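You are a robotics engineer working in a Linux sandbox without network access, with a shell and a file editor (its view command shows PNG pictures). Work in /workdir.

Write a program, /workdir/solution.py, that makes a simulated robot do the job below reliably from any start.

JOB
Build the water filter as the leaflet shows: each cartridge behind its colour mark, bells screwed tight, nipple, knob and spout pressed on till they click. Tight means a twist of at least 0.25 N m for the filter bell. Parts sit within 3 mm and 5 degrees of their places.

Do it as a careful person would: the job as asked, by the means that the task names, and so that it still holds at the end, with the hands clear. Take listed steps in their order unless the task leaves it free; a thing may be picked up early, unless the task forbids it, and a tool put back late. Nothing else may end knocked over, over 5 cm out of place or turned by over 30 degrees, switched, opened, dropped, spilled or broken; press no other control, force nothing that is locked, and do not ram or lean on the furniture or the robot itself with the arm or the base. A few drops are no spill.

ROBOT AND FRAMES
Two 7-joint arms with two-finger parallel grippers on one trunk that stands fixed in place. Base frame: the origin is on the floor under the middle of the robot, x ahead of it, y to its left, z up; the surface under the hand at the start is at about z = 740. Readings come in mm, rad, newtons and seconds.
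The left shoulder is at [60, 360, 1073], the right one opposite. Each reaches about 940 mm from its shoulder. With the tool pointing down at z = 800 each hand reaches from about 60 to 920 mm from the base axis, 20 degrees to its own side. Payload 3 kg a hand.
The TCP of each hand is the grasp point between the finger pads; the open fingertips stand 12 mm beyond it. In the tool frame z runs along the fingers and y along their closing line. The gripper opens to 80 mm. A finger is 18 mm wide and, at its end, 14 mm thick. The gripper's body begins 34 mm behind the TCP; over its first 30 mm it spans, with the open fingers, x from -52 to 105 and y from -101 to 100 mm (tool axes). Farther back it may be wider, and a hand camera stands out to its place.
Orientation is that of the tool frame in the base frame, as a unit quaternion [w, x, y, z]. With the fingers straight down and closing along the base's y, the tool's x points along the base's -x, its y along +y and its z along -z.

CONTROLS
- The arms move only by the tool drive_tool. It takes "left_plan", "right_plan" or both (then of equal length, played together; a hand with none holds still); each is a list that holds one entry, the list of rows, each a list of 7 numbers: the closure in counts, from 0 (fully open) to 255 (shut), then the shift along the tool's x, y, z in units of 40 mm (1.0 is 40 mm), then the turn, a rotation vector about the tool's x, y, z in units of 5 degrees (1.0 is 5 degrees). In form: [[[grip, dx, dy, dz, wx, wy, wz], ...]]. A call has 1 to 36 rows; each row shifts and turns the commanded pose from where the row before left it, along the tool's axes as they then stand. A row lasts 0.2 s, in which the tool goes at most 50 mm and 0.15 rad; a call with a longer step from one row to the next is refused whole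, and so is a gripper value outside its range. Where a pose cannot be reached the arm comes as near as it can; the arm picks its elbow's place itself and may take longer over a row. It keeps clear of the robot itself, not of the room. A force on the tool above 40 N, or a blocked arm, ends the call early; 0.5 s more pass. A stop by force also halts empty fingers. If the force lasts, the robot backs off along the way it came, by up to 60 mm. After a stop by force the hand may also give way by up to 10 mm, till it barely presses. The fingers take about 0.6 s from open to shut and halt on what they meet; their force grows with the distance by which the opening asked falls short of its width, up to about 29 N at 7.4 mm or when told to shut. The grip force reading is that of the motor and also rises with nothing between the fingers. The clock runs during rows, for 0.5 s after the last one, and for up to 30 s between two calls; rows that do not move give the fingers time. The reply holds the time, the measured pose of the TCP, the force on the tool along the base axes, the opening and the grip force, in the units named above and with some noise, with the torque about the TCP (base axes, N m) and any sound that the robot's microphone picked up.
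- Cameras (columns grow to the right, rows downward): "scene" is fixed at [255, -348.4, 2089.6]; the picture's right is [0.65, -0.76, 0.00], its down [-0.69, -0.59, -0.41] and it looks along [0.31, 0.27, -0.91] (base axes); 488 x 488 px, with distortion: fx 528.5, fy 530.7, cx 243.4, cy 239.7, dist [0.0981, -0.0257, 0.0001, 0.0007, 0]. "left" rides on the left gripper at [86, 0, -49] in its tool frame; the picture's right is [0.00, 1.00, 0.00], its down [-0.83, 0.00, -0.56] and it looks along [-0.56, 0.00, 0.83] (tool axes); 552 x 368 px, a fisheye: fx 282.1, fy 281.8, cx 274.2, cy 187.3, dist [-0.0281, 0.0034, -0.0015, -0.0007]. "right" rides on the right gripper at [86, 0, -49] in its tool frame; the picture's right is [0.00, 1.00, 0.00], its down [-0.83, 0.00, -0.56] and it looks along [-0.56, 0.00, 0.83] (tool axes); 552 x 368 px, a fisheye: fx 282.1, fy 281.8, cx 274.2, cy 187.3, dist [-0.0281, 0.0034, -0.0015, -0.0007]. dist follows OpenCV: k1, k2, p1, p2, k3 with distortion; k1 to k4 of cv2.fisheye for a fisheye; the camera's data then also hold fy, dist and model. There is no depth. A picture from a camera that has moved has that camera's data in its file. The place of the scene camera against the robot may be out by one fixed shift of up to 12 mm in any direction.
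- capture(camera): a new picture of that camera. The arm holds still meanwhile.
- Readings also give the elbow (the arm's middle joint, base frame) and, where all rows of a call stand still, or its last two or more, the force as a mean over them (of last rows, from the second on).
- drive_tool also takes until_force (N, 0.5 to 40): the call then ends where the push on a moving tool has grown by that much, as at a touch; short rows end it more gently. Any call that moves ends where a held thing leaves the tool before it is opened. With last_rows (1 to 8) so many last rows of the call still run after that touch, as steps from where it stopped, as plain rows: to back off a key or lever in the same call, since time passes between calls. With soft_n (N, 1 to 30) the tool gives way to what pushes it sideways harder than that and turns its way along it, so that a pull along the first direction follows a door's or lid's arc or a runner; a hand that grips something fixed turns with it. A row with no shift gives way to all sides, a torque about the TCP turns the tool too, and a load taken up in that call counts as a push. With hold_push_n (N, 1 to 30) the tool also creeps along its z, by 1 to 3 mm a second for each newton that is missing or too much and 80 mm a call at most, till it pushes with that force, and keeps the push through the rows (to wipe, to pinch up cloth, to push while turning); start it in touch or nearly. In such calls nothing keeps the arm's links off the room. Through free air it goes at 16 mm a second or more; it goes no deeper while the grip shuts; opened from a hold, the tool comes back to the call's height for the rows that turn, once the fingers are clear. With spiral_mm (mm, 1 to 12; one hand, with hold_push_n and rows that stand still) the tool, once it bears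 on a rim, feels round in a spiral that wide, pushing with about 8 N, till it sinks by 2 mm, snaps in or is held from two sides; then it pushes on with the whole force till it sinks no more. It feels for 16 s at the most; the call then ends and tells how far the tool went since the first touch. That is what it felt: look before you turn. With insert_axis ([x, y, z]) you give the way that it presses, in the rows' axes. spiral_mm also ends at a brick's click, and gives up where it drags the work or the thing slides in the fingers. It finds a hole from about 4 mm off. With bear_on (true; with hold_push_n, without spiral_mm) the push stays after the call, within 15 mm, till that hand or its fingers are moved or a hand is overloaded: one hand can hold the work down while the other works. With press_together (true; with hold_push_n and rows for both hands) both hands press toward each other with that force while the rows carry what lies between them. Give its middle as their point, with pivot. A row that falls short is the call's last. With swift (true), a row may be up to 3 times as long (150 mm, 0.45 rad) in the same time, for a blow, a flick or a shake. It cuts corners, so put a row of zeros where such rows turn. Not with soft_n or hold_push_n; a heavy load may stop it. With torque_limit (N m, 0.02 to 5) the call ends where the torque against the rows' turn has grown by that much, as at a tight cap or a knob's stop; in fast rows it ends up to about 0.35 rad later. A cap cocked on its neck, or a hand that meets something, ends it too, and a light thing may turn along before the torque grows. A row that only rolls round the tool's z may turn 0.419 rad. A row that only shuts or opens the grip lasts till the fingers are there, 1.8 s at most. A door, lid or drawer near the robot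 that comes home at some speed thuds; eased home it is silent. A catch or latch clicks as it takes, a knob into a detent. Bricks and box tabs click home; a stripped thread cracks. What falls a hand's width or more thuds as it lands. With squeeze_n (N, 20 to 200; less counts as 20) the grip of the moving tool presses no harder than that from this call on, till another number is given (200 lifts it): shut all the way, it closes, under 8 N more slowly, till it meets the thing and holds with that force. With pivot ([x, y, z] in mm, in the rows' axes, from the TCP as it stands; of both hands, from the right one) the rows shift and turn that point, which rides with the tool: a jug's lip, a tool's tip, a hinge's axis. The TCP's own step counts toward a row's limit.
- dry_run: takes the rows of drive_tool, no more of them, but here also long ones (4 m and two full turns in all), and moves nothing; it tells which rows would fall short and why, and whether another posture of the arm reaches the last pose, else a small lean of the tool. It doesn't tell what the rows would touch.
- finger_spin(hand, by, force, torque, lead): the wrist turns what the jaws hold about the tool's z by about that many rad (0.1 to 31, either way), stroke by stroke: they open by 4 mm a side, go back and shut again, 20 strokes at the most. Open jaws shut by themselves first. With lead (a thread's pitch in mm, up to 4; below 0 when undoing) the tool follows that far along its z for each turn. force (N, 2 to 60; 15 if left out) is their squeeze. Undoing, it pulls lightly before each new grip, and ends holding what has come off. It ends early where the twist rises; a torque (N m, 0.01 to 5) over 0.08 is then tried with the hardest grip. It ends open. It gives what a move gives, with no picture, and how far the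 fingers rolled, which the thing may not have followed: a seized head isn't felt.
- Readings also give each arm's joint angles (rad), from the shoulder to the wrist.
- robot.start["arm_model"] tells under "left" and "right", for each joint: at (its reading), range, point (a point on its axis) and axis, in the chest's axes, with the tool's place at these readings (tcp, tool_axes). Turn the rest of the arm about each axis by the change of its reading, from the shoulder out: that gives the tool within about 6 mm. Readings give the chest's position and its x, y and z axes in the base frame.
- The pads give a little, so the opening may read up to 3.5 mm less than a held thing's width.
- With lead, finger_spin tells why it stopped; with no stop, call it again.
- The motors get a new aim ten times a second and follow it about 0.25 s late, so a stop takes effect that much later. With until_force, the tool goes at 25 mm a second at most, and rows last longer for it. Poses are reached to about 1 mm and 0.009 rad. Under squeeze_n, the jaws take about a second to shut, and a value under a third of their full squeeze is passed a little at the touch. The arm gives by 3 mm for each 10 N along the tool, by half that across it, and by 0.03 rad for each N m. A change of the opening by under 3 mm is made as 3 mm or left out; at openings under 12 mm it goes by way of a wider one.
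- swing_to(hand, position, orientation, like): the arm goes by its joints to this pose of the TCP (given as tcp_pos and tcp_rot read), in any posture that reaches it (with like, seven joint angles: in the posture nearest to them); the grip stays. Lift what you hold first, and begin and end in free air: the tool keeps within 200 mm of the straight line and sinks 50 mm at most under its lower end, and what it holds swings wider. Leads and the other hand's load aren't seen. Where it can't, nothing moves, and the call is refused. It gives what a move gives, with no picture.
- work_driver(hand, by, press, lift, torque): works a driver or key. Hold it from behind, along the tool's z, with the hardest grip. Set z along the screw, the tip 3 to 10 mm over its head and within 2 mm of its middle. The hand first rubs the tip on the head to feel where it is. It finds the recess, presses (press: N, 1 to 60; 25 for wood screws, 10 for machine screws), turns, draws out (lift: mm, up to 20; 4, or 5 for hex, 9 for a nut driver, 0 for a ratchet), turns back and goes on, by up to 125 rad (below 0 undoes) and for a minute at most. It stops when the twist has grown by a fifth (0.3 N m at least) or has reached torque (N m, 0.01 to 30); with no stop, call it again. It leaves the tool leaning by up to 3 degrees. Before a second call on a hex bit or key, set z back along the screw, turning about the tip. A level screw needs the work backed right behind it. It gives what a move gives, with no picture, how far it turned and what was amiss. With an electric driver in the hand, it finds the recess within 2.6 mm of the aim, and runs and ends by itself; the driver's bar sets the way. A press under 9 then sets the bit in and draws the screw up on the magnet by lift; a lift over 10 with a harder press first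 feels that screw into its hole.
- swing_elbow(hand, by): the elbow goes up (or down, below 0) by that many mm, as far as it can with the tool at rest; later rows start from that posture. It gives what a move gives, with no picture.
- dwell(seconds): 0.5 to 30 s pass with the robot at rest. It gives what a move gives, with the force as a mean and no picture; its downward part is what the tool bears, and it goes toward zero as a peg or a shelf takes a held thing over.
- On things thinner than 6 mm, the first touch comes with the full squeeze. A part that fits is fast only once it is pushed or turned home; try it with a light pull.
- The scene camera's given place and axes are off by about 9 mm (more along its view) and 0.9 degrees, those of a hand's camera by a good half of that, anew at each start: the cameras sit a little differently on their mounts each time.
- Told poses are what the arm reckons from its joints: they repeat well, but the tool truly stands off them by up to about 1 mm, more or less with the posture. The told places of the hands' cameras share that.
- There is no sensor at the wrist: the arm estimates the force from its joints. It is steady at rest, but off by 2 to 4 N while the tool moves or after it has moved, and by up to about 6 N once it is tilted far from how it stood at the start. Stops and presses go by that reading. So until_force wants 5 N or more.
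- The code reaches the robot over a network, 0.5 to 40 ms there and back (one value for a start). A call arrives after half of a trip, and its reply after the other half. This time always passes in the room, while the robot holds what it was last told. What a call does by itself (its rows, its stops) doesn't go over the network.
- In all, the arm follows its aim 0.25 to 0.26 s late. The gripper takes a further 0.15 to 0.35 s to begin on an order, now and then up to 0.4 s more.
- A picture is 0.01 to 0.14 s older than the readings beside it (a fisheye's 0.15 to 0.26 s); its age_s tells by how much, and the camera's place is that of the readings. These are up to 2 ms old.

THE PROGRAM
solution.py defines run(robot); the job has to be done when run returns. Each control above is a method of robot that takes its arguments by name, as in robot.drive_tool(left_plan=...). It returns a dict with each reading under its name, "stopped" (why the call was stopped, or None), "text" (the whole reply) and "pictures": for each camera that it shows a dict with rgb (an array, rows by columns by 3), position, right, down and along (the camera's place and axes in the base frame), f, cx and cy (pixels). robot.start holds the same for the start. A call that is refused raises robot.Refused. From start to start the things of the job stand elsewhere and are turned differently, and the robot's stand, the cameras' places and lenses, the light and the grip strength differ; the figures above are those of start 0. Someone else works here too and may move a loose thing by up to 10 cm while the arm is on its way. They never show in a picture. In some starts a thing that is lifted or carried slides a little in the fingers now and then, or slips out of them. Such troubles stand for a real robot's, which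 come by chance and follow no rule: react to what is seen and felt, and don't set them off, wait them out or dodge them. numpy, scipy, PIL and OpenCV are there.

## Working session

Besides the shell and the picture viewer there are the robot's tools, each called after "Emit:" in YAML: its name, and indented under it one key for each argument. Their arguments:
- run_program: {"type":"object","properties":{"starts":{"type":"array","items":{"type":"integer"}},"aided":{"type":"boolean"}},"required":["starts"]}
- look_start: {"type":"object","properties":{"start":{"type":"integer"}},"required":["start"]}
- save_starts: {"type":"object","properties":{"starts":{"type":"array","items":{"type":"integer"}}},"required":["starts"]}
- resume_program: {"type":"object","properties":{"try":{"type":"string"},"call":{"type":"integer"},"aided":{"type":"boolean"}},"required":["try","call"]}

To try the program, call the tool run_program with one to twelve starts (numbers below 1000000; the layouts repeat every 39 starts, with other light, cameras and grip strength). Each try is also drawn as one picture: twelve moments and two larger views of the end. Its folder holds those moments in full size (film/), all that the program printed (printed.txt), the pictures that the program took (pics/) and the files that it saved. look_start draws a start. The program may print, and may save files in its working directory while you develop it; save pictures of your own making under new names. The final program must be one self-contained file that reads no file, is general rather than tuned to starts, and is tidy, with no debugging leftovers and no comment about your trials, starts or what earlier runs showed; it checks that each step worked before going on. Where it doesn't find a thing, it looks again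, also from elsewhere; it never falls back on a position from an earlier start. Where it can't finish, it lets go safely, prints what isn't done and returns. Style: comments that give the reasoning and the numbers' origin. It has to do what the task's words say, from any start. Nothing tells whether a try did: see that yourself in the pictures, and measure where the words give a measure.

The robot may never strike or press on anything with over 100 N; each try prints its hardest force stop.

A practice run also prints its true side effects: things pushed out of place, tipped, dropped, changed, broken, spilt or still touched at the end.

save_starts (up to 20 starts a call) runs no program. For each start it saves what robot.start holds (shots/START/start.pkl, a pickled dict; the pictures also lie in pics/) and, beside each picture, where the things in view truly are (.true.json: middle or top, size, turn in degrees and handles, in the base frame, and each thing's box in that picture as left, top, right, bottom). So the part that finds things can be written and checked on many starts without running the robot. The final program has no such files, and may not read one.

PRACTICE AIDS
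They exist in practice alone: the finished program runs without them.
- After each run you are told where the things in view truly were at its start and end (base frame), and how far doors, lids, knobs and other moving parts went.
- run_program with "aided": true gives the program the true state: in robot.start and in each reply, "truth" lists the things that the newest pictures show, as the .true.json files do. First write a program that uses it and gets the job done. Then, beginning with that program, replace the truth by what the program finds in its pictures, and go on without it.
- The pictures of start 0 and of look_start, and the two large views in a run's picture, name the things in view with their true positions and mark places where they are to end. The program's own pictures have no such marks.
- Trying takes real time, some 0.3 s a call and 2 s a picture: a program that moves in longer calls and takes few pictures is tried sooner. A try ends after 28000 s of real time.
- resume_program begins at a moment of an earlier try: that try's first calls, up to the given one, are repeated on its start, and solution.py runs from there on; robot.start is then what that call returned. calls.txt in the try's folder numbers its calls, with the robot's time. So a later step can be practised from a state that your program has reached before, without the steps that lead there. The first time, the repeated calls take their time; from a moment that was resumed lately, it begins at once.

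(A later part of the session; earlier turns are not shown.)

View /tmp/s3.png

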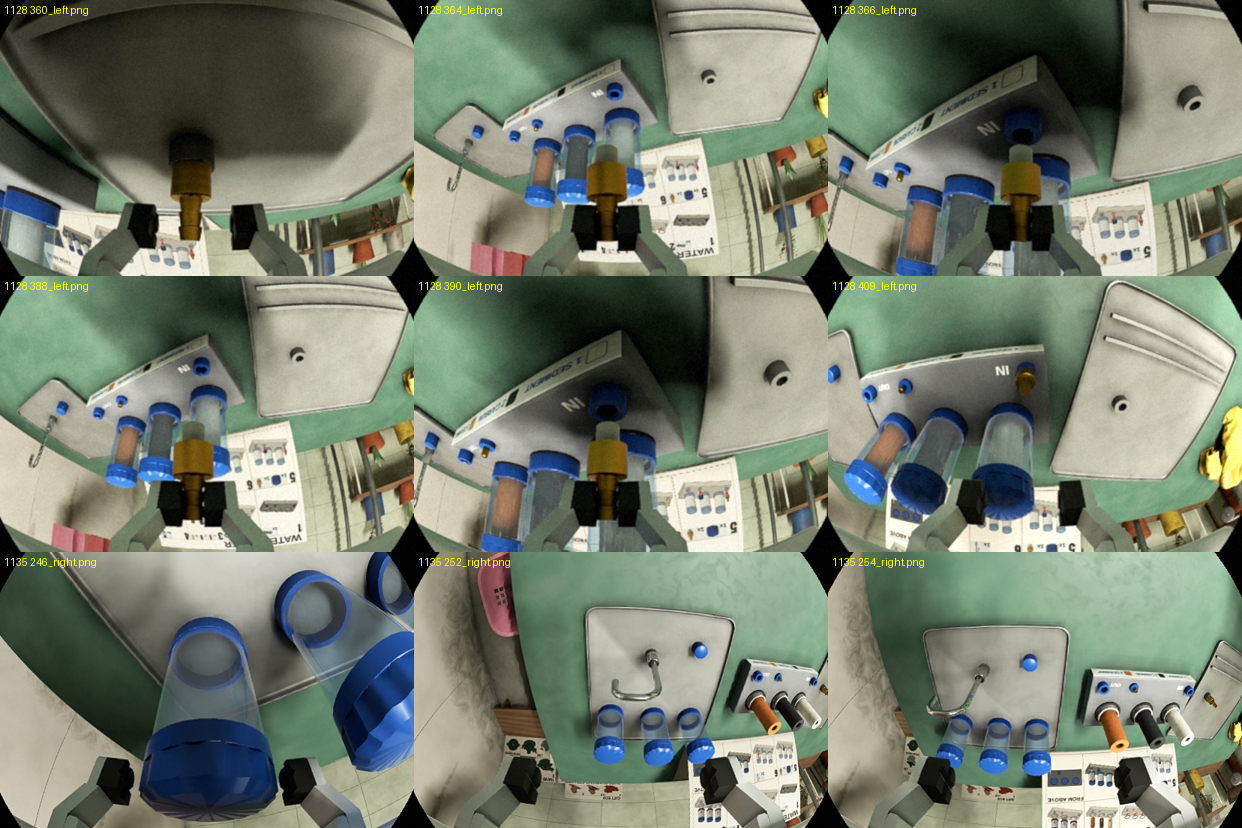

